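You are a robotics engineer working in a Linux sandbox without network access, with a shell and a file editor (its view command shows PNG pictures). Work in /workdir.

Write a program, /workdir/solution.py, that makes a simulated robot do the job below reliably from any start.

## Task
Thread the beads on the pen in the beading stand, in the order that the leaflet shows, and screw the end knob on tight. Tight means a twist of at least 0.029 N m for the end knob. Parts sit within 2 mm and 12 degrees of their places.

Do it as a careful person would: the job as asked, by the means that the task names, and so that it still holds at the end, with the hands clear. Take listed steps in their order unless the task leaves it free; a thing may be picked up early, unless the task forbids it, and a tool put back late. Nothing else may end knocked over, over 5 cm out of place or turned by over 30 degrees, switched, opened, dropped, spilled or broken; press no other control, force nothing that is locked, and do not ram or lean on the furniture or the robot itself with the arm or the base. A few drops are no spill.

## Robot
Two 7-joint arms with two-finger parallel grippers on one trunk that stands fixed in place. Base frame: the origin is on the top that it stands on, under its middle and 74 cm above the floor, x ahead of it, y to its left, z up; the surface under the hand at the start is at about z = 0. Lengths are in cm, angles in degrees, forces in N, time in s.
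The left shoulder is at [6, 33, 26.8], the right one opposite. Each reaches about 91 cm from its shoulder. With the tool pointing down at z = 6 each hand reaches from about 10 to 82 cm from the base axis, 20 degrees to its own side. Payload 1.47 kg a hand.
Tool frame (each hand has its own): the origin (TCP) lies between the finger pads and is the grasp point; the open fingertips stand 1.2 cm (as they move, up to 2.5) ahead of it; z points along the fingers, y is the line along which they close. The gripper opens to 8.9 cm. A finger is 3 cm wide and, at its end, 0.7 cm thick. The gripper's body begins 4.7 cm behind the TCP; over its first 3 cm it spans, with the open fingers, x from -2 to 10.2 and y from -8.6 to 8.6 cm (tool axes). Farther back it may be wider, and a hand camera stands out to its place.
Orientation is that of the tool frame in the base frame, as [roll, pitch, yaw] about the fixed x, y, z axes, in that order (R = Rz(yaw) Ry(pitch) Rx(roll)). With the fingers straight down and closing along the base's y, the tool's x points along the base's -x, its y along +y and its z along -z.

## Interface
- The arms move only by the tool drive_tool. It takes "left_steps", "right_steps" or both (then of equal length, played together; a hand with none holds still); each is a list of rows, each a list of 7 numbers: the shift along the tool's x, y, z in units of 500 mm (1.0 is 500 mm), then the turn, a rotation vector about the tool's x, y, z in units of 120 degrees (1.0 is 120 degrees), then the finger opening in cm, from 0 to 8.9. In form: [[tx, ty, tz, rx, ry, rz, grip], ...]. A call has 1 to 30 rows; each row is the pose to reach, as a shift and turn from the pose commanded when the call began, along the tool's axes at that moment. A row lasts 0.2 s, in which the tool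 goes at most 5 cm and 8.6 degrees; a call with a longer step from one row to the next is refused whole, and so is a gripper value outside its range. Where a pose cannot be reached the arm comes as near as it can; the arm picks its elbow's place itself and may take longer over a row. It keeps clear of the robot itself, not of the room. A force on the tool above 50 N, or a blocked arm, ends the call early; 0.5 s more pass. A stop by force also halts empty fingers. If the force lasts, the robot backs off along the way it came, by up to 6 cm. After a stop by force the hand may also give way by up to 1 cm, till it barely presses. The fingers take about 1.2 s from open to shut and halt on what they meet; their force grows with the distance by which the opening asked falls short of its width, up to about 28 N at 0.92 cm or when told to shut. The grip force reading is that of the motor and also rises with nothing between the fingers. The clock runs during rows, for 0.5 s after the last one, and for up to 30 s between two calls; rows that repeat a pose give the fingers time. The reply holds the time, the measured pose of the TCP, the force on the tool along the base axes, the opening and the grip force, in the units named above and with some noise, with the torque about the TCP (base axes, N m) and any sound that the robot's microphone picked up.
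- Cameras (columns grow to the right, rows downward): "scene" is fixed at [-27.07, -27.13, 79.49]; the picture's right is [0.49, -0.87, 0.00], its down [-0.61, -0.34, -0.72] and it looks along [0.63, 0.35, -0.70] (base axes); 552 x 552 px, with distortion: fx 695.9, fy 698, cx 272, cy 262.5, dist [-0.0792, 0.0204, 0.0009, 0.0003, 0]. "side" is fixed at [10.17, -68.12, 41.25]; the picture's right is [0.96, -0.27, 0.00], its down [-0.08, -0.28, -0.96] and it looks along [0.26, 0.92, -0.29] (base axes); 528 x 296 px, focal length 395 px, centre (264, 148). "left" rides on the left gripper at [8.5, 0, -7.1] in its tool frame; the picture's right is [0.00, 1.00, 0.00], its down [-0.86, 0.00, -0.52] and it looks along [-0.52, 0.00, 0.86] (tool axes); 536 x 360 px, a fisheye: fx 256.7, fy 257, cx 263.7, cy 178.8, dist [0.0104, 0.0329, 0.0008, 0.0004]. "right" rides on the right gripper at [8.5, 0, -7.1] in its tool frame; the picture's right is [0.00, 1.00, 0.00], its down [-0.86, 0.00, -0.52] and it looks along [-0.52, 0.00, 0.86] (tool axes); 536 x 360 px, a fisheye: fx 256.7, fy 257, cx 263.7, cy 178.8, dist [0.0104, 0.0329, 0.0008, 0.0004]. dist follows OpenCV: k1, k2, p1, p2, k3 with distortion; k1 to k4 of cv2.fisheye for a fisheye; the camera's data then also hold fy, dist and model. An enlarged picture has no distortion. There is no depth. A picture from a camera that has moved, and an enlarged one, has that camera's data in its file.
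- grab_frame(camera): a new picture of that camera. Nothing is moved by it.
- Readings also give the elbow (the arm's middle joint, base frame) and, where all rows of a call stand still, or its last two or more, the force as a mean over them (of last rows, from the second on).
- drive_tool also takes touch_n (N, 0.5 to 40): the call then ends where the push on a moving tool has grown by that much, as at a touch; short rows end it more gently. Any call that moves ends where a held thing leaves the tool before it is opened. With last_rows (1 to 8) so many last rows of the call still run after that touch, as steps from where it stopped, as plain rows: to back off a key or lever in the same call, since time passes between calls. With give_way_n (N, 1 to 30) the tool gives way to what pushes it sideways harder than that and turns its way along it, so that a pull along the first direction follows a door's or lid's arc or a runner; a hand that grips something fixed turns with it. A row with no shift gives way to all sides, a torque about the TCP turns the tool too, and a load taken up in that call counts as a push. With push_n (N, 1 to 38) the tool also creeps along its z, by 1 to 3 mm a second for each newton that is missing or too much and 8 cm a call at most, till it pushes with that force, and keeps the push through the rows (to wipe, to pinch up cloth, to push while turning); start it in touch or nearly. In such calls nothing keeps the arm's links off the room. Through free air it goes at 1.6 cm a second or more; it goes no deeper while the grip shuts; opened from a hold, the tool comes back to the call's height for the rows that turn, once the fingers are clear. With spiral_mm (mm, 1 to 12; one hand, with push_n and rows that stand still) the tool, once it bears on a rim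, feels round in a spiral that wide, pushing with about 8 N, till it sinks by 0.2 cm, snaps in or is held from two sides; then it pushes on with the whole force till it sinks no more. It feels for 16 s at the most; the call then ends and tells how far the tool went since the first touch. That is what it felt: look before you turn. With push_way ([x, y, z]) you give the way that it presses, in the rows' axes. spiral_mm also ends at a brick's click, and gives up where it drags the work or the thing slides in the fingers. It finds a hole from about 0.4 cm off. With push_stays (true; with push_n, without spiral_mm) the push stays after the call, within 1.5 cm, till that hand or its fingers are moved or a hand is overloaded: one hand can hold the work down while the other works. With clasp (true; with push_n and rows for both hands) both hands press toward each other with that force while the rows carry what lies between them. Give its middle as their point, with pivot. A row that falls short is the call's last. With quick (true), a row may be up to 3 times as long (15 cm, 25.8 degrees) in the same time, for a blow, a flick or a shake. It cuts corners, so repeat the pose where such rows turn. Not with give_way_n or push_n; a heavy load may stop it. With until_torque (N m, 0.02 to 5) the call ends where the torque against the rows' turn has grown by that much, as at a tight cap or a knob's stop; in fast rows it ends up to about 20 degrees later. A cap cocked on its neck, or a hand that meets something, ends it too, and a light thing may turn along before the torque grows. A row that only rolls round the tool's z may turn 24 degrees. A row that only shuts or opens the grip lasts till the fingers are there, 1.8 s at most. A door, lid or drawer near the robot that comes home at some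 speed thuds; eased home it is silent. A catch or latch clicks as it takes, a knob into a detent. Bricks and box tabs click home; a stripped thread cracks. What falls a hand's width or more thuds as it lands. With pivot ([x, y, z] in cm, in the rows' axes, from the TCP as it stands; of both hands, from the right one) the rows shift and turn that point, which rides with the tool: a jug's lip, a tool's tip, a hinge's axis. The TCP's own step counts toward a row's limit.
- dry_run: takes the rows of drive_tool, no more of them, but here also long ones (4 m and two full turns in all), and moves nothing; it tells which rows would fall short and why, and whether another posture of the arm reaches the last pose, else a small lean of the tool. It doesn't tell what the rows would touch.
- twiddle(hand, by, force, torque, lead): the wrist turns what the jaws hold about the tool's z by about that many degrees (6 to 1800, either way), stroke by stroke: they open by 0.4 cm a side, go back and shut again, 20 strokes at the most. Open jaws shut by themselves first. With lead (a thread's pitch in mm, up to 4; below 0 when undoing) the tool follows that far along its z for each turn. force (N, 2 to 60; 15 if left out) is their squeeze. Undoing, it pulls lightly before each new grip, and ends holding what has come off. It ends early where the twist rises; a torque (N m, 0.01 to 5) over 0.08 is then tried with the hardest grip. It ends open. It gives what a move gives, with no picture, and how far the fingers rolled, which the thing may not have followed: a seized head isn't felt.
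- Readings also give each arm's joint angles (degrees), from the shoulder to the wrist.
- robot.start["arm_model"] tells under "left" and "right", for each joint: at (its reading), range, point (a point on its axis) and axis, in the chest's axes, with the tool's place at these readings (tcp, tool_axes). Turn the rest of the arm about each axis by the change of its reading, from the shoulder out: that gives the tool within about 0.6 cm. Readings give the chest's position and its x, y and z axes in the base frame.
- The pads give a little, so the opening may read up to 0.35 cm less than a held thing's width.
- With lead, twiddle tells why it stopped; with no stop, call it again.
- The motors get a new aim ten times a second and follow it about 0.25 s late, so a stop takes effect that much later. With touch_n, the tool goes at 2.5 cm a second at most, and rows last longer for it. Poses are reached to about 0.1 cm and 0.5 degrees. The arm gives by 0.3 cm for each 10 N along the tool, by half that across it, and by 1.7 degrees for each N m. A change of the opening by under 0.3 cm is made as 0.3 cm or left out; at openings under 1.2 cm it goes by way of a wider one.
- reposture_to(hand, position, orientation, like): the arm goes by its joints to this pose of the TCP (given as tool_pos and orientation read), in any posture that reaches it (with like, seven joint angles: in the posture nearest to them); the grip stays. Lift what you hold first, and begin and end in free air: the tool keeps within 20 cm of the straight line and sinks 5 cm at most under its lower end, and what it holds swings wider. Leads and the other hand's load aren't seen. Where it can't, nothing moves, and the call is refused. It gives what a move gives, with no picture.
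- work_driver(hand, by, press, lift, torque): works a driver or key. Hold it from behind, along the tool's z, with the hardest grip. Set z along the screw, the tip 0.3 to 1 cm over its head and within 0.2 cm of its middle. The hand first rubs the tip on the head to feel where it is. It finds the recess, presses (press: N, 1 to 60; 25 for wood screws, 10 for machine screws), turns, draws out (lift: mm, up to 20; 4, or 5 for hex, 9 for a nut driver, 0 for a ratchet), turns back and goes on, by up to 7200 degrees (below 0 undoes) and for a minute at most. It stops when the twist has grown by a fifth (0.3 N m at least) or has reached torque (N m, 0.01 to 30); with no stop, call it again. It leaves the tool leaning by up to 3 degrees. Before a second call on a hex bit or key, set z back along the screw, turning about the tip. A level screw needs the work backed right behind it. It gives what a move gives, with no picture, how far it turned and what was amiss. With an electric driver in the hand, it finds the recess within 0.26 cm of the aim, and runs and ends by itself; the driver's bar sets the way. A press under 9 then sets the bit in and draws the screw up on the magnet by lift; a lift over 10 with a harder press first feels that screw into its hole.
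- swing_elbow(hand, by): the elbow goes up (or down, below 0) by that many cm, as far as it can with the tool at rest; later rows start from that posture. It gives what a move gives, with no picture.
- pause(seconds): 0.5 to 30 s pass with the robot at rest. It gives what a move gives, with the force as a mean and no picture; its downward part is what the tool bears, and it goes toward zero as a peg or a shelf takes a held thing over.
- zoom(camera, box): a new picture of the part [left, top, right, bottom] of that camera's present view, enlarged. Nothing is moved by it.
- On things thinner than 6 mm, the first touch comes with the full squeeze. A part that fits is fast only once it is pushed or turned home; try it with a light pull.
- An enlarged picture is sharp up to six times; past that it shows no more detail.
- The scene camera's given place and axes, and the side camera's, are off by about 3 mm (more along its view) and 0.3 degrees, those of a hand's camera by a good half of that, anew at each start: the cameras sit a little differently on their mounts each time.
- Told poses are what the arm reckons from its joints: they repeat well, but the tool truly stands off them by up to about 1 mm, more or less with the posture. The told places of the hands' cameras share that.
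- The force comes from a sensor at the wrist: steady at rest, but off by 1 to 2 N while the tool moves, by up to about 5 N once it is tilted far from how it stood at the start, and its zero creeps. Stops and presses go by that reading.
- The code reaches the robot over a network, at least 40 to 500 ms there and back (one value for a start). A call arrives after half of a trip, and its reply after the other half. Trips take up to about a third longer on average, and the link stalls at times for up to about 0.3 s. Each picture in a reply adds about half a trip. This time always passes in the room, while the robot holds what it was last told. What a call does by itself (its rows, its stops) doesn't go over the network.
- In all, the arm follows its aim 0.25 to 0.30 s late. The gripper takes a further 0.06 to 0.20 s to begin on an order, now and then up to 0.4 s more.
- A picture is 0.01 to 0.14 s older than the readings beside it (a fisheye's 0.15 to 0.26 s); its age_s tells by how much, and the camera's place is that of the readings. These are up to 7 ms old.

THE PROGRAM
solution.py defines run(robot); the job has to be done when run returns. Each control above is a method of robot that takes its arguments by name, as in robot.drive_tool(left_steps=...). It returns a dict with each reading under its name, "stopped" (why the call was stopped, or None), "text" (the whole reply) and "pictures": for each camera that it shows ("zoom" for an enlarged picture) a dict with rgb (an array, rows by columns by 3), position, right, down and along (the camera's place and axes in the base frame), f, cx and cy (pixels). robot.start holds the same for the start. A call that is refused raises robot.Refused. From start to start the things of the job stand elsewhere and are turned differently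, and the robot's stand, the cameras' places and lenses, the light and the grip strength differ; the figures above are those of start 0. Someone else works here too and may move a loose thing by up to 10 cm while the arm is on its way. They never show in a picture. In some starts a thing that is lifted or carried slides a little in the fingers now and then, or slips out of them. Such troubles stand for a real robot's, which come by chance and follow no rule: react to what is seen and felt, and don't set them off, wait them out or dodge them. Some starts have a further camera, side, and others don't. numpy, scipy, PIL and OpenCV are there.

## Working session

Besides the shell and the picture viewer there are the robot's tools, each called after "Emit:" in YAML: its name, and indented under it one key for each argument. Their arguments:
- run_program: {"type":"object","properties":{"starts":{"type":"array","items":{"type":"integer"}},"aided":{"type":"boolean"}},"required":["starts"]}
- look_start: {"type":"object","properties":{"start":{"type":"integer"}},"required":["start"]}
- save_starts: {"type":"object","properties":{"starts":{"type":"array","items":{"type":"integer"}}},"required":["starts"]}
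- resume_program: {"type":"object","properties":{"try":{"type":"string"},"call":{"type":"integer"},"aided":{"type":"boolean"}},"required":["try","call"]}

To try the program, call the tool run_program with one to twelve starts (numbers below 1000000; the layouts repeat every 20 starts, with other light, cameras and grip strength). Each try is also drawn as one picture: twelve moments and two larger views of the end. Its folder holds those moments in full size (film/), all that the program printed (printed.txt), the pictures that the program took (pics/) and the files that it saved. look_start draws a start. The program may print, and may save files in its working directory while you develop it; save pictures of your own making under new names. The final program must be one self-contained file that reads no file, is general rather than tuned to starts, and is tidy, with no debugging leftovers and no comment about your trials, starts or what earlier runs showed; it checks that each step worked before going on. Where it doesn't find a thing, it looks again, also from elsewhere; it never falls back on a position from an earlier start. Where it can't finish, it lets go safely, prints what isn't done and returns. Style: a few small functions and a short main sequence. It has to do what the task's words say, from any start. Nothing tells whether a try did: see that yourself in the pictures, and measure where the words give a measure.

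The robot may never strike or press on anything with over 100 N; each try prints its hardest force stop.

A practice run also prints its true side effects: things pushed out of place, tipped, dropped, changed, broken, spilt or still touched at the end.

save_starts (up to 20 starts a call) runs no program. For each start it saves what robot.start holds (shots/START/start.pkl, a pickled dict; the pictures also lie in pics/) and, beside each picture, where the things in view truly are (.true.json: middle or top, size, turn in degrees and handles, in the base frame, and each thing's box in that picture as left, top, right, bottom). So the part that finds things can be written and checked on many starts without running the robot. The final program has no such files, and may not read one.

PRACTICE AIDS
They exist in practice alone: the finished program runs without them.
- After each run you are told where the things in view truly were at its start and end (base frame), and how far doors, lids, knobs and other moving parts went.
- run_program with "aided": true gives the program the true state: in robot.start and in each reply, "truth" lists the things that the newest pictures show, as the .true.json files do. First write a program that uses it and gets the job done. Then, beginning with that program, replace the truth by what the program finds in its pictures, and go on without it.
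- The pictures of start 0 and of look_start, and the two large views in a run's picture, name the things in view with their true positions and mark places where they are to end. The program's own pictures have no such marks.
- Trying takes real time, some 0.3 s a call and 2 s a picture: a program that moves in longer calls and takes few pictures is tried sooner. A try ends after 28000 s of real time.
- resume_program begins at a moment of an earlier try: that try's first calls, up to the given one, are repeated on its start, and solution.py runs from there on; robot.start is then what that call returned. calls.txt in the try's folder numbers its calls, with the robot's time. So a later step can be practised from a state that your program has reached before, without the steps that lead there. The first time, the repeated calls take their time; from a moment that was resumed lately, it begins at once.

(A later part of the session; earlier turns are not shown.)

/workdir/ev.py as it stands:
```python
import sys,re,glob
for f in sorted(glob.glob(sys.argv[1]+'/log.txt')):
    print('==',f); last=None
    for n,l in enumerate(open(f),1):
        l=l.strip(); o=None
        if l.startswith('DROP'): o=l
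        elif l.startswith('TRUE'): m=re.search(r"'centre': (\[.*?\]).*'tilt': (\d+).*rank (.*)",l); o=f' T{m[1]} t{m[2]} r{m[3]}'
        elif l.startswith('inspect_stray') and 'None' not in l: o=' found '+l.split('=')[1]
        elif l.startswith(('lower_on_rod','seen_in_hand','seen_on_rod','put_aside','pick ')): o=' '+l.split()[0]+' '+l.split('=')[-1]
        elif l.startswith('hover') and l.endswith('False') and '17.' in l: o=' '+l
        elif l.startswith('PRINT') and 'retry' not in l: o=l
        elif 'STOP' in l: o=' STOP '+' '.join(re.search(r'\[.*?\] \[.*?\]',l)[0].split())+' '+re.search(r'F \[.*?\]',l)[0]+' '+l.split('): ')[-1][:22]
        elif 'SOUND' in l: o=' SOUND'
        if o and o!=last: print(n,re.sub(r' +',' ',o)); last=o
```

```bash
cd /workdir && for s in 311 314; do echo == $s; python3 ev.py runs/033_start$s | sed -n '/DROP/,$p' | cut -c1-200 | head -60; done; ls runs/033_start316; cat dev.py | head -120
```

```text
== 311
623 DROP end knob [25.46 9.18 23.97] -39
692  T[12.7, 24.9, 0.7] t0 r[0]
950  T[12.7, 24.9, 0.7] t0 r[1]
1079  T[12.7, 24.9, 0.7] t0 r[3]
1155 PRINT The other hand takes over: the end knob could not be picked up.
1250  T[12.7, 24.9, 0.7] t0 r[0]
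1311  found ([ 21.24 -16.57 1.64] 90 250)
1323  STOP [20.99, -17.25, 3.53] [-179.9, -0.1, 69.9] F [-0.1, -0.6, 1.4] the force on the tool 
1332  STOP [32.31, -11.79, 11.68] [-179.7, -0.5, -6.1] F [-0.9, -0.1, -1.4] the force on the tool 
1336  put_aside [ 32.31 -11.85 0.64]
1423  T[12.7, 24.9, 0.7] t0 r[0, 1]
1719  T[12.7, 24.9, 0.7] t0 r[]
1776 PRINT Stopped: the end knob could not be picked up. Not done: end knob.
== 314
623 DROP end knob [33.72 -1.71 24.01] -43
692  T[30.0, -3.1, 1.6] t90 r[3]
748  found ([30.04 -3.24 1.64] 90 90)
767  put_aside [ 32.51 -24.96 0.64]
781  found ([ 32.47 -25.05 0.64] 90 340)
799  STOP [32.48, -25.08, 2.54] [-179.9, 0.0, -65.3] F [-0.6, -0.1, 0.7] the force on the tool 
823  STOP [32.48, -25.01, 2.52] [179.9, -0.3, -95.9] F [-0.5, 0.1, 0.7] the force on the tool 
847  STOP [32.43, -25.06, 2.54] [-179.7, 0.1, -20.5] F [-0.5, -0.2, 0.9] the force on the tool 
905  T[30.8, -30.3, 0.6] t90 r[]
1182 PRINT The other hand takes over: the end knob could not be picked up.
1277  T[30.8, -30.3, 0.6] t90 r[]
1664 PRINT Stopped: the end knob could not be picked up. Not done: end knob.
calls.txt
film
film.png
log.txt
pics
printed.txt
sol_used.py
solution.py
z
"""Dev harness: runs sol.py with logging and picture saving."""
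import sys,os,pickle,time,traceback,inspect,importlib
sys.path.insert(0,'/workdir')
import numpy as np, cv2
np.set_printoptions(suppress=True,precision=2,linewidth=250)
def instrument(S,robot):
    f=open('log.txt','w'); os.makedirs('z',exist_ok=True); st=dict(n=0,calls=0,truth=None,t0=time.time(),known={})
    def log(*a): print(*a,file=f,flush=True)
    def fmt(x):
        if isinstance(x,S['Part']): return x.name
        if isinstance(x,S['Outline']): return x.name
        if isinstance(x,S['Shape']): return ([k for k,v in S.items() if v is x and k.isupper()]+['ROD'])[0]
        if isinstance(x,(float,np.floating)): return f'{x:.3f}'
        if isinstance(x,np.ndarray): return str(x) if x.size<13 else '..'
        if isinstance(x,dict) or isinstance(x,S['Arm']): return ''
        if isinstance(x,(list,tuple)): return '('+' '.join(fmt(y) for y in x)+')'
        return str(x)
    class Proxy:
        Refused=robot.Refused; start=robot.start
        def __getattr__(s,name):
            def call(**kw):
                try: r=getattr(robot,name)(**kw)
                except robot.Refused as e: log('REFUSED',name,e); raise
                st['calls']+=1
                if r.get('truth'): st['truth']=r['truth']
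                if name=='dry_run':
                    if 'every row' not in r['text']: log('      dry',r['text'][:160].replace('\n',' '))
                    return r
                h=kw.get('hand') or kw.get('camera') or ('left' if 'left_steps' in kw else 'right' if 'right_steps' in kw else st.get('h','left')); st['h']=h
                if name in('drive_tool','reposture_to','pause'):
                    extra=[(k,v) for k,v in r.items() if not k.startswith(('left','right','chest')) and k not in('text','pictures','truth','time','stopped')]
                    log(f"    #{st['calls']} {name[:5]} {h[0]} t{r['time']}",r[h+'_tool_pos'],r[h+'_orientation'],'F',r[h+'_force'],'Tz',r[h+'_wrist_torque'][2],'op',r[h+'_opening'],'j',np.round(r[h+'_joint angles']).astype(int),('STOP '+r['stopped']) if r['stopped'] else '',('SOUND '+str(extra)) if extra else '')
                return r
            return call
    def wrap(name):
        fn=S[name]
        def w(*a,**k):
            if name in BIG: log(f'{name}>',*[fmt(x) for x in a])
            r=fn(*a,**k); 
            if name=='fit_shape' and inspect.stack()[1].function in('likeness','stray_places','fit_lie'): return r
            if name=='likeness': return r
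            log(f'  {name}',*[fmt(x) for x in a],'=',fmt(r)); return r
        S[name]=w
    BIG=('thread','fasten','calibrate','pick','set_on_rod','screw_down','read_leaflet')
    for n in BIG+('fit_shape','match_outline','match_leaflet','hover','find_tip','inspect','likely_places','free_yaws','needs_right_arm','change_arms','seen_on_rod','let_go','seen_in_hand','pen_follows','stray_places','inspect_stray','reachable','grasp','lower_on_rod','fit_lie','put_aside'):
        if n in S: wrap(n)
    ic=S['icon_colours']
    def icw(*a,**k):
        r=ic(*a,**k); log('  icons',np.angle(r,deg=True).round(),abs(r)); return r
    S['icon_colours']=icw
    A=S['Arm']
    def saver(name):
        fn=getattr(A,name)
        def w(self,*a,**k):
            c=fn(self,*a,**k); st['n']+=1; fs=[q.function for q in inspect.stack()[1:4] if q.function not in('look_twice','w')]; tag=f"z/{st['n']:03d}_{fs[0].strip('<>')}"
            pickle.dump(dict(c,args=a,p=self.place,R=self.turn.as_matrix(),truth=st['truth'],err=self.camera_error.copy(),op=self.read('opening')),open(tag+'.pkl','wb')); cv2.imwrite(tag+'.jpg',c['rgb'][:,:,::-1],[1,92]); log('    pic',tag,fmt(a)); return c
        setattr(A,name,w)
    saver('frame'); saver('zoom')
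    S['print']=lambda *a:(log('PRINT',*a),print(*a))
    return Proxy(),log,st
def load_sol(path='/workdir/sol.py'):
    S={'__name__':'sol'}; src=open(path).read(); open('sol_used.py','w').write(src); exec(compile(src,path,'exec'),S); return S
def run(robot,main=None):
    S=load_sol(); p,log,st=instrument(S,robot)
    try: (main or (lambda S,p,log,st:S['run'](p)))(S,p,log,st)
    except Exception: log('EXC',traceback.format_exc()); print('EXC',traceback.format_exc()[-400:])
    log('END calls',st['calls'],'pics',st['n'],'real',round(time.time()-st['t0']))
```

```bash
cd /workdir && sed -n 1284,1335p runs/033_start305/log.txt | cut -c1-230; echo ======; sed -n 1295,1340p runs/033_start311/log.txt | cut -c1-230
```

```text
TRUE {'name': 'end knob', 'centre': [9.6, 2.4, 0.6], 'size': [1.3, 1.3, 1.4], 'yaw': 153.0, 'tilt': 90, 'foot_top_z': [-0.2, 1.5]} rank []
    #774 drive l t1058.2 [34.83, 12.36, 41.02] [179.8, 0.2, -0.2] F [-1.5, 0.0, -0.2] Tz -0.01 op 2.13 j [ 30 -22   4 108   2  93  34]  
  reachable  [ 18.17  -4.95   5.   -57.21   0.  ]  = True
    #776 drive l t1061.1 [18.2, -5.03, 23.83] [-179.6, 0.1, -57.2] F [-1.3, -0.1, -0.1] Tz 0.0 op 2.13 j [ 50 -15  21 129   5  64  11]  
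  hover  [18.17 -4.95  5.  ]  = True
    #777 drive l t1062.3 [13.14, -8.17, 20.52] [179.9, -0.1, -57.1] F [-1.5, -0.2, -0.1] Tz 0.0 op 2.13 j [ 52 -10  27 130   5  58  19]  
    pic z/181_inspect_stray ([18.17 -4.95  1.  ] 45)
    #779 drive l t1063.8 [23.27, -1.64, 20.49] [179.8, -0.2, -57.0] F [-1.5, 0.0, -0.1] Tz -0.01 op 2.13 j [ 46 -15  17 136   5  58   2]  
    pic z/182_inspect_stray ([18.17 -4.95  1.  ] 45)
    #781 drive l t1065.1 [18.11, -4.95, 20.55] [-180.0, 0.4, -57.5] F [-1.2, -0.3, -0.2] Tz -0.01 op 2.13 j [ 49 -13  22 133   6  59  10]  
    #782 drive l t1066.1 [18.11, -4.96, 23.98] [-179.7, -0.2, -56.9] F [-1.3, -0.1, -0.2] Tz -0.01 op 2.13 j [ 48 -15  22 130   6  64  10]  
  fit_shape ( ) CAP [18.17 -4.95  1.  ] (1 1 1) = (0.201 [18.38 -4.29  0.27])
  fit_lie ( ) CAP [18.38 -4.29  0.27] 1.000 0.400 = (0.236 [18.11 -4.62  1.64] 90 240)
  fit_shape ( ) CAP [18.17 -4.95  2.8 ] (1.300 1.300 0.300) = (0.163 [18.32 -5.28  2.42])
  inspect_stray  end knob [18.17 -4.95  1.  ]  = None
    #783 drive l t1076.5 [18.1, -4.96, 23.96] [-179.7, -0.1, -57.0] F [-1.3, -0.3, -0.1] Tz 0.0 op 2.13 j [ 48 -15  22 130   6  64  10]  
  reachable  [ 22.77  -6.04   5.   -66.76   0.  ]  = True
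    #785 drive l t1077.8 [22.88, -6.05, 23.99] [179.8, 0.0, -66.9] F [-1.3, -0.1, 0.1] Tz -0.01 op 2.13 j [ 47  -9  19 124   4  64  -3]  
  hover  [22.77 -6.04  5.  ]  = True
    #786 drive l t1079.0 [17.16, -8.44, 20.48] [179.9, 0.0, -66.9] F [-1.1, -0.1, -0.2] Tz -0.01 op 2.13 j [ 50  -7  24 128   3  58   5]  
    pic z/183_inspect_stray ([22.77 -6.04  1.  ] 45)
    #788 drive l t1080.7 [28.3, -3.64, 20.51] [-179.9, -0.1, -66.6] F [-1.4, -0.1, -0.4] Tz -0.01 op 2.13 j [ 43  -7  16 128   2  58 -10]  
    pic z/184_inspect_stray ([22.77 -6.04  1.  ] 45)
    #790 drive l t1082.0 [22.8, -6.06, 20.5] [-179.9, -0.1, -66.7] F [-1.3, -0.1, -0.1] Tz 0.0 op 2.13 j [ 46  -8  20 129   3  58  -2]  
    #791 drive l t1083.0 [22.75, -6.01, 24.04] [-179.9, 0.1, -66.7] F [-1.1, -0.2, -0.3] Tz -0.01 op 2.13 j [ 46 -10  20 124   4  64  -3]  
  fit_shape ( ) CAP [22.77 -6.04  1.  ] (1 1 1) = (0.223 [22.9  -5.43  0.12])
  fit_lie ( ) CAP [22.9  -5.43  0.12] 1.000 0.400 = (0.259 [22.57 -5.69  1.64] 90 240)
  fit_shape ( ) CAP [22.77 -6.04  2.8 ] (1.300 1.300 0.300) = (0.151 [22.71 -6.46  2.64])
  inspect_stray  end knob [22.77 -6.04  1.  ]  = ([22.57 -5.69  1.64] 90 240)
  reachable  [ 18.    27.67  17.   -68.96  90.  ]  = True
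  reachable  [ 18.    27.67  17.    96.04 -90.  ]  = True
  reachable  [  22.22   -6.3     3.54 -120.      0.  ]  = True
    #795 drive l t1095.0 [22.25, -6.3, 23.98] [179.9, -0.1, -119.9] F [-1.2, -0.1, -0.2] Tz -0.01 op 2.13 j [ 50  -9  17 124   3  64 -55]  
    #796 drive l t1102.8 [22.22, -6.3, 6.54] [179.9, 0.1, -120.2] F [-1.0, -0.1, -0.1] Tz 0.0 op 2.13 j [ 49   8  18 138  -4  35 -49]  
    #797 drive l t1105.2 [22.21, -6.3, 3.65] [179.9, 0.0, -120.2] F [-1.4, 0.0, 0.5] Tz 0.0 op 2.13 j [ 54  12  13 138  -6  30 -48] STOP stopped in row 8 (left hand): the force on the tool changed by as much as was asked; the comm
    #798 drive l t1106.6 [22.26, -6.34, 3.7] [-179.9, 0.0, -120.2] F [0.7, -1.6, 1.3] Tz -0.01 op 0.67 j [ 54  12  13 138  -6  30 -48]  
  grasp  [22.22 -6.3   3.54] = True
    #799 drive l t1108.7 [22.27, -6.34, 23.91] [179.9, 0.0, -119.8] F [-1.3, -0.2, -3.3] Tz -0.01 op 0.67 j [ 52  -9  15 124   3  64 -54]  
  reachable  [ 15.53  12.46   2.64 -20.12  -0.  ]  = True
    #801 drive l t1112.9 [15.6, 12.48, 24.03] [-179.5, 0.4, -20.3] F [-1.5, 0.0, -3.4] Tz -0.01 op 0.67 j [ 39 -55  20 154  16  80  27]  
  hover  [15.53 12.46  2.64]  -0.000 -120.200 = True
    #802 drive l t1113.9 [15.63, 12.5, 24.03] [179.9, -0.1, -20.3] F [-0.9, 0.0, -2.9] Tz -0.01 op 0.67 j [ 39 -56  19 155  16  80  27]  
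    #803 drive l t1114.9 [15.47, 12.44, 24.05] [179.9, -0.2, -19.8] F [-1.2, -0.1, -3.4] Tz -0.01 op 0.67 j [ 39 -56  20 155  16  80  27]  
    #804 drive l t1124.1 [15.57, 12.39, 3.68] [179.4, 0.9, -20.1] F [-0.8, 0.5, 0.6] Tz -0.02 op 0.67 j [ 42 -25  33 176  31  29  24] STOP stopped in row 6 (left hand): the force on the tool changed by as much as was asked; the co
    #805 drive l t1125.3 [15.53, 12.34, 3.7] [180.0, 0.2, -20.1] F [-1.1, 0.0, -0.1] Tz 0.01 op 1.65 j [ 42 -26  34 176  30  29  26]  
    #806 drive l t1127.3 [15.46, 12.48, 23.97] [179.9, 0.1, -20.3] F [-1.4, -0.4, -0.6] Tz 0.0 op 1.65 j [ 39 -56  19 155  16  80  27]  
  let_go  = None
  put_aside   2.640 = [15.53 12.46  0.64]
    #807 drive l t1128.3 [15.46, 12.48, 23.97] [179.9, 0.1, -20.3] F [-1.3, -0.1, -0.4] Tz -0.01 op 2.16 j [ 39 -56  20 155  16  80  27]  
  reachable  [ 15.53  12.46   5.   -80.12   0.  ]  = True
    #809 drive l t1131.2 [15.56, 12.43, 23.97] [-179.9, -0.3, -80.4] F [-1.3, -0.3, -0.2] Tz -0.01 op 2.16 j [ 55 -53   7 156   6  77 -22]  
  hover  [15.53 12.46  5.  ]  = True
======
  fit_lie ( ) CAP [ 25.55 -16.58   1.15] 1.000 0.400 = (0.245 [ 25.87 -16.4    1.64] 90 250)
  fit_shape ( ) CAP [ 25.82 -16.36   2.8 ] (1.300 1.300 0.300) = (0.174 [ 25.93 -16.16   2.44])
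  inspect_stray  end knob [ 25.82 -16.36   1.  ]  = None
    #765 drive r t952.4 [25.78, -16.32, 23.98] [180.0, -0.2, 39.8] F [0.0, -0.3, 0.4] Tz 0.01 op 2.2 j [ 32 -45   7 152   5  73  -5]  
  reachable  [ 21.16 -16.52   5.    47.4    0.  ]  = True
    #767 drive r t953.6 [21.14, -16.62, 23.96] [-179.9, 0.3, 47.7] F [-0.1, -0.6, 0.5] Tz 0.01 op 2.2 j [ 37 -54   8 156   7  78  -8]  
  hover  [ 21.16 -16.52   5.  ]  = True
    #768 drive r t954.9 [25.58, -20.53, 20.55] [-179.9, -0.3, 47.1] F [-0.4, -0.4, 0.6] Tz 0.01 op 2.2 j [ 32 -51   1 160   1  70 -16]  
    pic z/170_inspect_stray ([ 21.16 -16.52   1.  ] 45)
    #770 drive r t956.4 [16.72, -12.53, 20.4] [179.6, 0.3, 47.7] F [0.0, -0.5, 0.3] Tz 0.01 op 2.2 j [ 43 -53  17 160  14  72   1]  
    pic z/171_inspect_stray ([ 21.16 -16.52   1.  ] 45)
    #772 drive r t957.8 [21.15, -16.5, 20.52] [-179.8, -0.2, 47.2] F [-0.3, -0.3, 0.4] Tz 0.01 op 2.2 j [ 37 -54   9 161   8  72  -7]  
    #773 drive r t958.8 [21.13, -16.46, 24.05] [179.9, -0.1, 47.2] F [-0.1, -0.3, 0.5] Tz 0.0 op 2.2 j [ 37 -54   8 156   7  78  -7]  
  fit_shape ( ) CAP [ 21.16 -16.52   1.  ] (1 1 1) = (0.194 [ 21.1  -16.76   1.35])
  fit_lie ( ) CAP [ 21.1  -16.76   1.35] 1.000 0.400 = (0.256 [ 21.24 -16.57   1.64] 90 250)
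  fit_shape ( ) CAP [ 21.16 -16.52   2.8 ] (1.300 1.300 0.300) = (0.170 [ 21.29 -16.32   2.34])
  inspect_stray  end knob [ 21.16 -16.52   1.  ]  = ([ 21.24 -16.57   1.64] 90 250)
      dry right hand would fall short: row 2, 3, 4, 5, 6 (row 2: the arm is stretched; short by 9.6 cm and 29.0 degrees; no clear posture reaches the last pose from here)
  reachable  [28.   17.33 17.   96.39 90.  ]  = False
      dry right hand would fall short: row 2, 3, 4, 5, 6 (row 2: the arm is stretched; short by 10.4 cm and 29.0 degrees; no clear posture reaches the last pose from here
  reachable  [28.   17.33 17.   81.39 90.  ]  = False
      dry right hand would fall short: row 2, 3, 4, 5, 6 (row 2: the arm is stretched; short by 8.0 cm and 26.0 degrees; no clear posture reaches the last pose from here)
  reachable  [ 28.    17.33  17.   111.39  90.  ]  = False
  reachable  [ 28.    17.33  17.   -53.61  90.  ]  = True
  reachable  [ 28.    17.33  17.    66.39 -90.  ]  = True
  reachable  [ 21.   -17.23   3.54  70.     0.  ]  = True
    #780 drive r t971.3 [21.02, -17.22, 23.95] [-180.0, 0.3, 70.4] F [-0.2, -0.3, 0.6] Tz 0.02 op 2.2 j [ 43 -55   3 156   2  78 -26]  
    #781 drive r t979.1 [21.01, -17.15, 6.58] [-179.9, -0.1, 69.9] F [0.1, -0.5, 0.7] Tz 0.03 op 2.2 j [ 44 -36   4 178   4  38 -26]  
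    #782 drive r t981.5 [20.99, -17.25, 3.53] [-179.9, -0.1, 69.9] F [-0.1, -0.6, 1.4] Tz 0.01 op 2.2 j [ 44 -26   5 179   5  26 -26] STOP stopped in row 8 (right hand): the force on the tool changed by as much as was asked; the c
    #783 drive r t983.0 [20.98, -17.24, 3.54] [-179.9, -0.1, 70.0] F [-1.1, 0.1, 1.4] Tz 0.04 op 0.72 j [ 44 -26   4 179   5  26 -26]  
  grasp  [ 21.   -17.23   3.54] = True
    #784 drive r t985.0 [20.98, -17.24, 24.01] [179.9, 0.5, 69.9] F [-0.1, -0.2, -2.6] Tz 0.02 op 0.72 j [ 42 -54   3 156   2  79 -26]  
  reachable  [ 32.3  -11.85   2.64  -6.2   -0.1 ]  = True
    #786 drive r t988.5 [32.35, -11.8, 24.05] [-179.2, 0.1, -6.0] F [0.1, -0.4, -2.5] Tz 0.02 op 0.72 j [ 19 -28  17 140  10  66  36]  
  hover  [ 32.3  -11.85   2.64]  -0.100 70.000 = True
    #787 drive r t989.5 [32.29, -11.84, 23.92] [179.6, -0.2, -6.2] F [-0.3, -0.1, -2.1] Tz 0.02 op 0.72 j [ 18 -28  18 140   8  67  37]  
    #788 drive r t990.5 [32.26, -11.88, 24.0] [179.9, -0.2, -6.2] F [-0.2, -0.1, -2.4] Tz 0.01 op 0.72 j [ 18 -28  18 140   9  67  37]  
    #789 drive r t996.4 [32.31, -11.79, 11.68] [-179.7, -0.5, -6.1] F [-0.9, -0.1, -1.4] Tz 0.03 op 0.72 j [ 18 -17  22 153   9  42  38] STOP stopped in row 4 (right hand): the force on the tool changed by as much as was asked; th
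    #790 drive r t997.6 [32.34, -11.77, 11.68] [-179.7, -0.3, -6.3] F [-0.2, -0.2, 0.3] Tz 0.02 op 1.67 j [ 18 -16  22 153   9  42  38]  
    #791 drive r t999.2 [32.36, -11.75, 24.02] [179.8, -0.2, -6.4] F [-0.3, -0.1, 0.3] Tz 0.02 op 1.67 j [ 18 -28  18 140   9  67  37]  
  let_go  = None
  put_aside   2.640 = [ 32.31 -11.85   0.64]
    #792 drive r t1000.2 [32.35, -11.76, 23.99] [179.8, 0.1, -6.3] F [-0.2, -0.3, 0.3] Tz 0.01 op 2.17 j [ 18 -28  18 140   9  67  37]  
  reachable  [ 32.31 -11.85   5.    38.79   0.  ]  = True
    #794 drive r t1002.8 [32.38, -11.85, 23.96] [179.9, 0.1, 38.8] F [-0.3, 0.1, 0.2] Tz 0.02 op 2.17 j [ 26 -27  11 140   5  66  -5]  
  hover  [ 32.31 -11.85   5.  ]  = True
```

```bash
cd /workdir && python3 ev.py runs/033_start316 | cut -c1-200 | tail -30; grep -n "screw_down" runs/033_start316/log.txt; grep -n "pen_follows" runs/033_start316/log.txt
```

```text
334  lower_on_rod True
342  seen_on_rod True
374  pick ([0.05 0.02 1.58] 0)
390  seen_in_hand [0.05 0.06 1.58]
393  lower_on_rod True
401  seen_on_rod True
433  pick ([-0.01 0.01 1.46] 0)
449  seen_in_hand [0.01 0.01 1.47]
452  lower_on_rod True
460  seen_on_rod True
492  pick ([0.02 0.06 1.56] 0)
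508  seen_in_hand [-0.01 0.04 1.56]
511  lower_on_rod True
519  seen_on_rod True
551  pick ([-0.01 0. 1.38] 0)
567  seen_in_hand [-0. 0.06 1.38]
570  lower_on_rod True
578  seen_on_rod True
610  pick ([0.01 0.03 1.6 ] 0)
612  SOUND
615 DROP end knob [23.86 -1.28 24.01] -26
684  T[20.4, -3.5, 1.6] t90 r[]
794  T[20.4, -3.5, 1.6] t90 r[3]
850  found ([20.38 -3.65 1.64] 90 110)
858  STOP [20.17, -2.98, 3.53] [-180.0, 0.0, -70.1] F [0.5, 0.2, -0.2] the force on the tool 
863  pick ([0.7 0.03 1.89] 90)
879  seen_in_hand [0.72 0.05 1.89]
884  STOP [18.85, 5.74, 17.88] [48.6, 89.8, 163.9] F [0.4, 0.0, 0.5] the force on the tool 
890  lower_on_rod True
1033 PRINT The beads are threaded and the end knob is tight.
895:screw_down>  [18.05  7.42 17.  ] 
1031:  screw_down  [18.05  7.42 17.  ]  = True
885:    pic z/127_pen_follows ([18.05  7.42 14.5 ] 45)
887:    pic z/128_pen_follows ([18.05  7.42 14.5 ] 45)
889:  pen_follows  [18.05  7.42 17.  ] = True
```

```bash
cd /workdir && sed -n 876,1034p runs/033_start316/log.txt | cut -c1-170 | sed 's/ j \[.*\]//' 
```

```text
  find_tip  16.130  = [18.05  7.42 17.  ]
    pic z/126_seen_in_hand ([18.9   7.26 22.14] 40)
  fit_shape () ROD [18.9   7.26 22.14] (0.700 0.700 0) = (0.295 [18.97  7.19 22.14])
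  seen_in_hand  end knob ([0.7  0.03 1.89] 90) = [0.72 0.05 1.89]
  reachable  [ 18.05   7.42  17.   -64.77  90.  ]  = True
    #526 drive l t797.2 [18.05, 7.4, 23.92] [-158.3, 89.8, -43.0] F [0.2, 0.6, -0.5] Tz 0.07 op 1.19  
  hover  [18.05  7.42 17.  ]  90 = True
    #527 drive l t800.1 [18.87, 5.72, 19.16] [-161.6, 89.7, -46.3] F [0.4, 0.5, -0.2] Tz 0.1 op 1.19  
    #528 drive l t802.3 [18.85, 5.74, 17.88] [48.6, 89.8, 163.9] F [0.4, 0.0, 0.5] Tz 0.04 op 1.19 STOP stopped in row 7 (left hand): the 
    pic z/127_pen_follows ([18.05  7.42 14.5 ] 45)
    #530 drive l t804.1 [18.85, 5.75, 18.67] [56.5, 89.8, 171.7] F [0.4, 0.2, -0.9] Tz 0.07 op 1.19  
    pic z/128_pen_follows ([18.05  7.42 14.5 ] 45)
    #532 drive l t805.9 [18.85, 5.73, 17.91] [43.8, 90.0, 159.1] F [-0.2, 0.6, -0.3] Tz 0.09 op 1.19  
  pen_follows  [18.05  7.42 17.  ] = True
  lower_on_rod  end knob [0.72 0.05 1.89] [18.05  7.42 17.  ] 16.130 = True
    #533 drive l t807.0 [18.85, 5.73, 17.9] [42.0, 90.0, 157.3] F [0.5, 0.4, -0.1] Tz 0.1 op 2.44  
    #534 drive l t808.4 [18.86, 5.74, 24.01] [-151.5, 90.0, -36.2] F [0.8, 0.5, -0.3] Tz 0.14 op 2.44  
    #535 drive l t812.5 [18.06, 7.4, 23.95] [180.0, 0.1, -34.2] F [0.7, -0.2, -0.3] Tz 0.02 op 2.44  
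  set_on_rod  end knob ([0.7  0.03 1.89] 90) 16.130  = [18.05  7.42 17.  ]
screw_down>  [18.05  7.42 17.  ] 
    #536 drive l t815.3 [18.07, 7.41, 19.2] [-179.8, -0.2, -34.2] F [0.8, 0.2, -0.2] Tz 0.01 op 2.44  
  free_yaws  [18.05  7.42 19.2 ]  = (55.959 -124.041)
    #549 drive l t821.8 [18.06, 7.42, 19.21] [-179.9, 0.1, 56.3] F [0.3, 0.2, -0.5] Tz 0.02 op 2.44  
    #550 drive l t822.9 [18.06, 7.43, 19.2] [-179.8, 0.1, 56.2] F [0.4, 0.2, -0.6] Tz 0.01 op 2.44  
    #551 drive l t824.0 [18.06, 7.43, 19.2] [-179.8, 0.1, 56.2] F [0.6, 0.4, -0.5] Tz 0.01 op 2.44  
    #552 drive l t825.3 [18.06, 7.43, 19.19] [-179.8, 0.1, 56.2] F [0.3, 0.3, -0.6] Tz 0.01 op 1.32  
    #553 drive l t826.7 [18.06, 7.43, 19.19] [-179.8, 0.2, 26.0] F [0.5, -0.1, -0.2] Tz 0.02 op 1.32  
    #554 drive l t828.0 [18.04, 7.42, 19.19] [-179.9, 0.2, -3.7] F [0.5, 0.3, 0.0] Tz 0.02 op 1.32  
    #555 drive l t829.4 [18.03, 7.43, 19.18] [-180.0, 0.2, -33.9] F [0.6, 0.1, -0.5] Tz 0.02 op 1.32  
    #556 drive l t830.7 [18.03, 7.43, 19.18] [179.8, 0.2, -63.7] F [0.6, 0.3, -0.4] Tz 0.01 op 1.32  
    #557 drive l t832.0 [18.02, 7.43, 19.2] [179.9, 0.1, -93.9] F [0.4, 0.4, -0.3] Tz 0.01 op 1.32  
    #558 drive l t833.4 [18.03, 7.42, 19.2] [179.8, -0.1, -123.7] F [0.5, 0.2, -0.6] Tz 0.02 op 1.32  
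    #559 drive l t834.7 [18.03, 7.42, 19.19] [179.8, -0.1, -123.7] F [0.7, 0.0, -0.5] Tz 0.01 op 2.41  
    #560 drive l t838.0 [18.03, 7.43, 19.23] [179.8, 0.1, 56.2] F [0.6, 0.0, -0.3] Tz 0.01 op 2.41  
    #561 drive l t839.2 [18.03, 7.43, 19.23] [179.8, 0.1, 56.0] F [0.5, 0.2, -0.4] Tz 0.01 op 2.41  
    #562 drive l t840.7 [18.03, 7.43, 19.23] [179.8, 0.1, 56.1] F [0.5, 0.1, -0.3] Tz 0.02 op 1.32  
    #563 drive l t842.0 [18.04, 7.43, 19.22] [179.8, 0.2, 26.2] F [0.2, 0.2, -0.6] Tz 0.01 op 1.32  
    #564 drive l t843.3 [18.03, 7.43, 19.21] [179.8, 0.2, -3.7] F [0.2, 0.0, -0.5] Tz 0.02 op 1.32  
    #565 drive l t844.6 [18.03, 7.41, 19.21] [179.8, 0.2, -33.9] F [0.2, -0.1, -0.3] Tz 0.02 op 1.32  
    #566 drive l t846.0 [18.02, 7.41, 19.2] [179.8, 0.1, -63.9] F [0.5, 0.0, -0.1] Tz 0.02 op 1.32  
    #567 drive l t847.3 [18.02, 7.42, 19.2] [179.8, 0.0, -93.8] F [0.2, 0.4, -0.1] Tz 0.03 op 1.32  
    #568 drive l t848.4 [18.01, 7.42, 19.2] [179.8, 0.0, -108.8] F [0.1, 0.4, -0.5] Tz 0.02 op 1.32  
    #569 drive l t849.6 [18.04, 7.42, 19.19] [179.9, 0.0, -123.9] F [-0.3, 0.4, 0.3] Tz 0.01 op 1.32  
    #570 drive l t850.9 [18.06, 7.42, 19.19] [179.8, 0.0, -123.9] F [0.3, -0.2, -0.1] Tz 0.02 op 2.41  
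    #571 drive l t854.2 [18.06, 7.45, 19.2] [179.8, 0.2, 56.1] F [0.4, 0.3, -0.5] Tz 0.02 op 2.41  
    #572 drive l t855.3 [18.06, 7.45, 19.19] [179.9, 0.2, 56.0] F [0.7, 0.1, -0.5] Tz 0.01 op 2.41  
    #573 drive l t856.8 [18.06, 7.45, 19.19] [179.9, 0.2, 56.0] F [0.3, 0.2, -0.4] Tz 0.02 op 1.32  
    #574 drive l t858.2 [18.07, 7.45, 19.19] [179.8, 0.2, 26.1] F [0.4, 0.1, -0.1] Tz 0.02 op 1.32  
    #575 drive l t859.5 [18.07, 7.45, 19.18] [179.8, 0.3, -3.7] F [0.3, -0.4, -0.3] Tz 0.02 op 1.32  
    #576 drive l t860.8 [18.04, 7.45, 19.2] [179.7, 0.2, -33.9] F [0.5, 0.2, -0.4] Tz 0.02 op 1.32  
    #577 drive l t862.2 [18.04, 7.44, 19.19] [179.7, -0.1, -64.0] F [0.5, 0.1, -0.5] Tz 0.02 op 1.32  
    #578 drive l t863.5 [18.03, 7.45, 19.19] [179.7, -0.2, -93.8] F [0.5, 0.2, -0.2] Tz 0.02 op 1.32  
    #579 drive l t864.9 [18.05, 7.38, 19.19] [179.8, -0.1, -123.8] F [0.9, 0.9, -0.6] Tz 0.01 op 1.32  
    #580 drive l t866.2 [18.05, 7.38, 19.19] [179.8, -0.1, -123.8] F [0.9, 0.4, -0.8] Tz 0.01 op 2.41  
    #581 drive l t869.5 [18.04, 7.41, 19.23] [179.8, 0.1, 56.1] F [0.8, -0.1, -0.6] Tz 0.01 op 2.41  
    #582 drive l t870.6 [18.04, 7.42, 19.23] [179.8, 0.1, 56.0] F [0.9, 0.1, -0.5] Tz 0.01 op 2.41  
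    #583 drive l t872.2 [18.04, 7.42, 19.22] [179.8, 0.1, 56.0] F [0.6, 0.1, -0.4] Tz 0.01 op 1.32  
    #584 drive l t873.5 [18.05, 7.42, 19.22] [179.8, 0.2, 26.1] F [0.7, 0.2, 0.0] Tz 0.02 op 1.32  
    #585 drive l t874.8 [18.05, 7.43, 19.21] [179.8, 0.2, -3.6] F [0.3, 0.2, -0.4] Tz 0.02 op 1.32  
    #586 drive l t876.1 [18.02, 7.41, 19.21] [179.7, 0.2, -33.9] F [0.5, 0.2, -0.3] Tz 0.02 op 1.32  
    #587 drive l t877.4 [18.02, 7.41, 19.2] [179.8, -0.1, -63.9] F [0.5, -0.1, -0.5] Tz 0.01 op 1.32  
    #588 drive l t878.8 [18.02, 7.42, 19.2] [179.7, -0.1, -93.8] F [0.7, 0.1, -0.6] Tz 0.01 op 1.32  
    #589 drive l t880.1 [18.02, 7.43, 19.19] [-179.9, -0.1, -123.9] F [0.5, 0.6, -0.1] Tz 0.01 op 1.32  
    #590 drive l t881.5 [18.04, 7.45, 19.27] [-179.9, -0.1, -123.8] F [0.7, 0.5, -0.2] Tz 0.0 op 2.41  
    #591 drive l t884.8 [18.08, 7.45, 19.17] [180.0, 0.1, 56.2] F [1.0, 0.0, 0.0] Tz 0.01 op 2.41  
    #592 drive l t885.9 [18.08, 7.45, 19.17] [-180.0, 0.1, 56.1] F [0.8, 0.2, -0.2] Tz 0.01 op 2.41  
    #593 drive l t887.2 [18.06, 7.43, 19.3] [-180.0, 0.1, 56.1] F [0.6, 0.0, -0.3] Tz 0.01 op 1.32  
    #594 drive l t888.6 [18.07, 7.44, 19.29] [180.0, 0.2, 26.1] F [0.6, 0.1, -0.4] Tz 0.01 op 1.32  
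    #595 drive l t889.9 [18.06, 7.43, 19.29] [179.9, 0.2, -4.0] F [0.5, -0.2, -0.2] Tz 0.01 op 1.32  
    #596 drive l t891.2 [18.02, 7.42, 19.28] [179.9, 0.1, -33.8] F [0.6, 0.2, -0.3] Tz 0.01 op 1.32  
    #597 drive l t892.5 [18.04, 7.41, 19.27] [179.8, 0.1, -63.9] F [0.1, 0.3, -0.3] Tz 0.02 op 1.32  
    #598 drive l t893.9 [18.03, 7.43, 19.27] [179.8, 0.1, -93.7] F [0.3, 0.0, -0.4] Tz 0.01 op 1.32  
    #599 drive l t895.3 [18.04, 7.42, 19.26] [179.8, -0.1, -123.8] F [0.6, 0.2, -0.6] Tz 0.01 op 1.32  
    #600 drive l t896.6 [18.04, 7.42, 19.26] [179.8, -0.1, -123.8] F [0.3, 0.3, -0.7] Tz 0.01 op 2.41  
    #601 drive l t899.9 [18.02, 7.46, 19.21] [179.9, 0.1, 56.4] F [0.6, -0.2, -0.4] Tz 0.0 op 2.41  
    #602 drive l t901.1 [18.02, 7.47, 19.21] [179.9, 0.1, 56.3] F [0.8, -0.1, -0.4] Tz 0.02 op 2.41  
    #603 drive l t902.4 [18.02, 7.47, 19.2] [179.9, 0.1, 56.3] F [0.5, -0.1, 0.0] Tz 0.01 op 1.32  
    #604 drive l t903.7 [18.02, 7.46, 19.2] [179.9, 0.1, 26.2] F [0.4, 0.1, -0.7] Tz 0.01 op 1.32  
    #605 drive l t905.1 [18.03, 7.47, 19.19] [179.9, 0.2, -3.9] F [0.6, 0.2, 0.0] Tz 0.02 op 1.32  
    #606 drive l t907.2 [18.03, 7.46, 19.24] [179.8, 0.1, -33.8] F [1.0, -0.1, -0.3] Tz 0.02 op 1.32  
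    #607 drive l t909.3 [18.05, 7.44, 19.28] [179.8, 0.0, -63.7] F [0.6, -0.2, -0.3] Tz 0.01 op 1.32  
    #608 drive l t910.7 [18.04, 7.45, 19.26] [179.8, -0.1, -93.9] F [0.3, 0.0, -0.5] Tz 0.02 op 1.32  
    #609 drive l t912.2 [18.03, 7.46, 19.25] [179.8, -0.2, -123.8] F [0.8, 0.3, -0.4] Tz 0.01 op 1.32  
    #610 drive l t913.5 [18.03, 7.46, 19.24] [179.8, -0.2, -123.7] F [0.9, 0.5, -0.4] Tz 0.01 op 2.41  
    #611 drive l t916.8 [18.05, 7.47, 19.21] [179.9, 0.0, 56.1] F [0.4, 0.1, -0.3] Tz 0.01 op 2.41  
    #612 drive l t917.9 [18.05, 7.47, 19.21] [179.9, 0.0, 55.9] F [0.4, -0.1, -0.3] Tz 0.01 op 2.41  
    #613 drive l t919.4 [18.05, 7.47, 19.2] [179.9, 0.0, 55.9] F [0.2, -0.1, -0.1] Tz 0.01 op 1.32  
    #614 drive l t920.9 [18.05, 7.47, 19.2] [179.9, 0.1, 26.3] F [0.4, -0.1, -0.1] Tz 0.01 op 1.32  
    #615 drive l t922.2 [18.05, 7.47, 19.19] [179.8, 0.1, -3.9] F [0.1, 0.0, -0.2] Tz 0.01 op 1.32  
    #616 drive l t923.5 [18.03, 7.46, 19.19] [179.8, 0.1, -33.9] F [0.4, -0.1, -0.1] Tz 0.01 op 1.32  
    #617 drive l t924.8 [18.03, 7.46, 19.18] [179.7, 0.1, -63.8] F [0.7, 0.4, -0.6] Tz 0.0 op 1.32  
    #618 drive l t926.1 [18.0, 7.46, 19.18] [179.8, -0.1, -93.8] F [0.6, 0.1, -0.4] Tz 0.01 op 1.32  
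    #619 drive l t927.5 [18.03, 7.47, 19.17] [180.0, 0.0, -123.9] F [0.4, -0.1, -0.2] Tz 0.01 op 1.32  
    #620 drive l t928.6 [18.02, 7.46, 19.27] [180.0, 0.0, -123.9] F [0.4, 0.1, -0.4] Tz 0.01 op 2.41  
    #621 drive l t931.9 [18.01, 7.47, 19.23] [180.0, 0.2, 56.3] F [0.6, -0.2, -0.2] Tz 0.0 op 2.41  
    #622 drive l t933.0 [18.01, 7.48, 19.22] [-180.0, 0.2, 56.1] F [0.7, -0.1, -0.5] Tz 0.01 op 2.41  
    #623 drive l t934.6 [18.01, 7.48, 19.22] [-180.0, 0.2, 56.1] F [0.8, -0.1, -0.3] Tz 0.01 op 1.32  
    #624 drive l t935.9 [18.06, 7.48, 19.21] [179.9, 0.0, 26.0] F [0.2, 0.2, -0.2] Tz 0.01 op 1.32  
    #625 drive l t937.2 [18.07, 7.48, 19.21] [179.9, 0.1, -3.8] F [0.5, -0.3, 0.0] Tz 0.01 op 1.32  
    #626 drive l t938.5 [18.06, 7.46, 19.2] [179.8, 0.0, -34.0] F [0.4, -0.2, -0.6] Tz 0.0 op 1.32  
    #627 drive l t939.9 [18.05, 7.46, 19.2] [179.7, 0.0, -63.9] F [0.6, -0.2, -0.1] Tz 0.01 op 1.32  
    #628 drive l t941.2 [18.04, 7.47, 19.19] [179.7, -0.1, -94.0] F [0.6, 0.1, -0.3] Tz 0.01 op 1.32  
    #629 drive l t942.5 [18.03, 7.49, 19.19] [179.9, -0.1, -123.8] F [0.6, 0.0, -0.4] Tz 0.01 op 1.32  
    #630 drive l t943.6 [18.03, 7.49, 19.18] [179.9, -0.1, -123.8] F [0.6, -0.2, -0.4] Tz 0.01 op 2.41  
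    #631 drive l t946.9 [18.02, 7.48, 19.19] [-180.0, 0.0, 56.2] F [0.7, 0.3, -0.5] Tz 0.0 op 2.41  
    #632 drive l t948.1 [18.03, 7.44, 19.23] [180.0, 0.1, 56.1] F [0.7, 0.2, -0.6] Tz 0.01 op 2.41  
    #633 drive l t949.4 [18.03, 7.44, 19.22] [180.0, 0.1, 56.1] F [0.7, 0.3, -0.6] Tz 0.01 op 1.32  
    #634 drive l t950.8 [18.03, 7.45, 19.22] [-180.0, 0.1, 26.1] F [0.3, -0.1, -0.4] Tz 0.01 op 1.32  
    #635 drive l t952.1 [18.02, 7.45, 19.21] [179.9, 0.1, -4.0] F [0.5, 0.0, -0.2] Tz 0.01 op 1.32  
    #636 drive l t953.4 [18.0, 7.44, 19.21] [179.9, 0.0, -33.9] F [0.7, 0.2, -0.3] Tz 0.01 op 1.32  
    #637 drive l t954.7 [18.05, 7.41, 19.2] [179.8, 0.1, -63.7] F [0.2, 0.0, -0.2] Tz 0.0 op 1.32  
    #638 drive l t956.1 [18.04, 7.42, 19.2] [179.7, 0.0, -94.1] F [0.3, 0.1, -0.6] Tz 0.01 op 1.32  
    #639 drive l t957.4 [18.0, 7.42, 19.19] [179.9, 0.0, -123.8] F [0.4, 0.1, -0.3] Tz 0.01 op 1.32  
    #640 drive l t958.7 [18.0, 7.42, 19.19] [179.9, 0.0, -123.8] F [0.7, 0.2, -0.4] Tz 0.01 op 2.41  
    #641 drive l t962.0 [18.03, 7.45, 19.18] [179.9, 0.1, 56.4] F [1.0, 0.2, -0.3] Tz 0.01 op 2.41  
    #642 drive l t963.1 [18.03, 7.45, 19.17] [179.9, 0.1, 56.2] F [0.9, 0.3, -0.4] Tz 0.0 op 2.41  
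    #643 drive l t964.4 [18.03, 7.45, 19.17] [179.9, 0.2, 56.2] F [1.0, 0.2, -0.4] Tz 0.01 op 1.32  
    #644 drive l t965.8 [18.03, 7.45, 19.19] [179.9, 0.2, 26.3] F [0.5, 0.0, -0.3] Tz 0.01 op 1.32  
    #645 drive l t967.1 [18.03, 7.45, 19.18] [179.8, 0.1, -3.9] F [0.7, -0.1, -0.4] Tz 0.01 op 1.32  
    #646 drive l t968.4 [18.0, 7.43, 19.17] [179.9, 0.1, -34.0] F [0.3, 0.0, -0.2] Tz 0.01 op 1.32  
    #647 drive l t969.8 [18.07, 7.42, 19.18] [179.7, 0.1, -63.7] F [0.4, 0.2, -0.9] Tz 0.02 op 1.32  
    #648 drive l t971.1 [18.05, 7.41, 19.17] [179.8, -0.1, -93.8] F [0.4, 0.0, -0.6] Tz 0.01 op 1.32  
    #649 drive l t972.4 [18.02, 7.42, 19.18] [179.9, -0.2, -123.7] F [0.6, 0.5, -0.6] Tz 0.01 op 1.32  
    #650 drive l t973.8 [18.03, 7.42, 19.18] [179.8, -0.2, -123.7] F [0.6, 0.2, -0.4] Tz 0.0 op 2.41  
    #651 drive l t977.1 [18.05, 7.46, 19.22] [179.9, 0.1, 56.2] F [0.7, 0.0, -0.7] Tz 0.01 op 2.41  
    #652 drive l t978.2 [18.05, 7.46, 19.22] [179.9, 0.1, 56.1] F [1.0, 0.0, -0.5] Tz 0.01 op 2.41  
    #653 drive l t979.6 [18.05, 7.46, 19.21] [179.9, 0.1, 56.1] F [0.9, 0.0, -0.6] Tz 0.01 op 1.32  
    #654 drive l t980.9 [18.05, 7.45, 19.21] [179.9, 0.1, 26.0] F [0.3, 0.1, -0.3] Tz 0.01 op 1.32  
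    #655 drive l t982.2 [18.05, 7.45, 19.2] [179.8, 0.1, -3.7] F [0.5, -0.2, -0.2] Tz 0.01 op 1.32  
    #656 drive l t983.6 [18.04, 7.44, 19.2] [179.7, 0.0, -33.8] F [0.7, 0.0, -0.4] Tz 0.01 op 1.32  
    #657 drive l t984.9 [18.03, 7.44, 19.19] [179.7, 0.0, -64.0] F [0.6, 0.5, -0.3] Tz 0.0 op 1.32  
    #658 drive l t986.3 [18.06, 7.43, 19.19] [179.7, -0.1, -93.9] F [-0.2, 0.1, -0.2] Tz 0.0 op 1.32  
    #659 drive l t987.6 [18.05, 7.42, 19.19] [179.9, -0.2, -123.7] F [0.8, 0.0, -0.5] Tz 0.01 op 1.32  
    #660 drive l t989.0 [18.05, 7.42, 19.18] [179.9, -0.1, -123.7] F [1.2, 0.0, -0.5] Tz 0.0 op 2.41  
    #661 drive l t992.3 [18.04, 7.46, 19.19] [180.0, 0.0, 56.2] F [0.6, -0.3, -0.4] Tz 0.01 op 2.41  
    #662 drive l t993.5 [18.04, 7.47, 19.18] [-180.0, 0.0, 56.1] F [0.6, 0.0, -0.7] Tz 0.01 op 2.41  
    #663 drive l t995.0 [18.04, 7.47, 19.17] [-180.0, 0.0, 56.1] F [0.7, -0.2, -0.6] Tz 0.0 op 1.32  
    #664 drive l t996.4 [18.04, 7.47, 19.2] [179.9, 0.0, 26.3] F [1.0, -0.4, -0.4] Tz 0.01 op 1.32  
    #665 drive l t997.8 [18.04, 7.47, 19.19] [179.9, 0.0, -4.0] F [1.1, -0.2, -0.6] Tz 0.0 op 1.32  
    #666 drive l t999.1 [18.04, 7.47, 19.18] [179.9, -0.1, -33.9] F [0.8, 0.2, -0.4] Tz 0.01 op 1.32  
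    #667 drive l t1000.4 [18.04, 7.46, 19.17] [179.9, -0.1, -63.9] F [0.8, 0.2, -0.4] Tz 0.01 op 1.32  
    #668 drive l t1001.7 [18.05, 7.46, 19.17] [179.9, -0.2, -93.8] F [0.7, -0.2, -0.6] Tz 0.01 op 1.32  
    #669 drive l t1003.1 [18.03, 7.45, 19.17] [-180.0, -0.2, -123.8] F [0.7, -0.6, -0.4] Tz 0.01 op 1.32  
    #670 drive l t1004.2 [18.03, 7.45, 19.17] [-180.0, -0.2, -123.8] F [0.9, -0.4, -0.3] Tz 0.0 op 2.41  
    #671 drive l t1007.5 [18.04, 7.44, 19.2] [-180.0, 0.0, 56.4] F [1.2, 0.3, -0.5] Tz 0.0 op 2.41  
    #672 drive l t1008.6 [18.03, 7.45, 19.18] [-179.9, 0.0, 56.3] F [1.0, 0.1, -0.7] Tz 0.01 op 2.41  
    #673 drive l t1010.2 [18.03, 7.45, 19.17] [-180.0, 0.0, 56.3] F [1.0, 0.3, -0.6] Tz 0.01 op 1.32  
    #674 drive l t1011.5 [18.06, 7.46, 19.17] [-180.0, 0.0, 26.0] F [0.5, 0.5, -0.6] Tz 0.03 op 1.32  
    #675 drive l t1012.6 [18.08, 7.44, 19.17] [-179.9, 0.0, 11.1] F [-0.3, 0.5, 0.0] Tz 0.04 op 1.32  
    #676 drive l t1014.5 [18.06, 7.42, 19.18] [-179.9, -0.1, -3.6] F [1.5, 0.0, 0.1] Tz 0.04 op 1.32  
    #677 drive l t1015.7 [18.04, 7.45, 19.21] [-180.0, 0.0, -18.9] F [0.3, -0.3, -0.5] Tz 0.05 op 1.32  
    #678 drive l t1017.0 [18.04, 7.37, 19.28] [179.9, -0.1, -33.8] F [-0.1, -1.2, -1.2] Tz 0.01 op 1.32  
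    #679 drive l t1019.1 [18.07, 7.41, 19.28] [179.8, -0.1, -63.6] F [0.8, -0.7, -0.3] Tz 0.05 op 1.29  
    #680 drive l t1020.3 [18.06, 7.41, 19.28] [179.9, -0.1, -78.7] F [0.2, -0.2, -0.2] Tz 0.06 op 1.19  
    #681 drive l t1021.7 [18.06, 7.41, 19.27] [179.9, -0.1, -78.7] F [0.6, -0.4, -0.5] Tz 0.0 op 2.38  
  screw_down  [18.05  7.42 17.  ]  = True
  fasten  16.130  = None
PRINT The beads are threaded and the end knob is tight.
    #682 drive l t1023.0 [18.06, 7.41, 19.28] [179.9, -0.1, -78.7] F [0.7, -0.3, -0.5] Tz 0.0 op 3.37  
```

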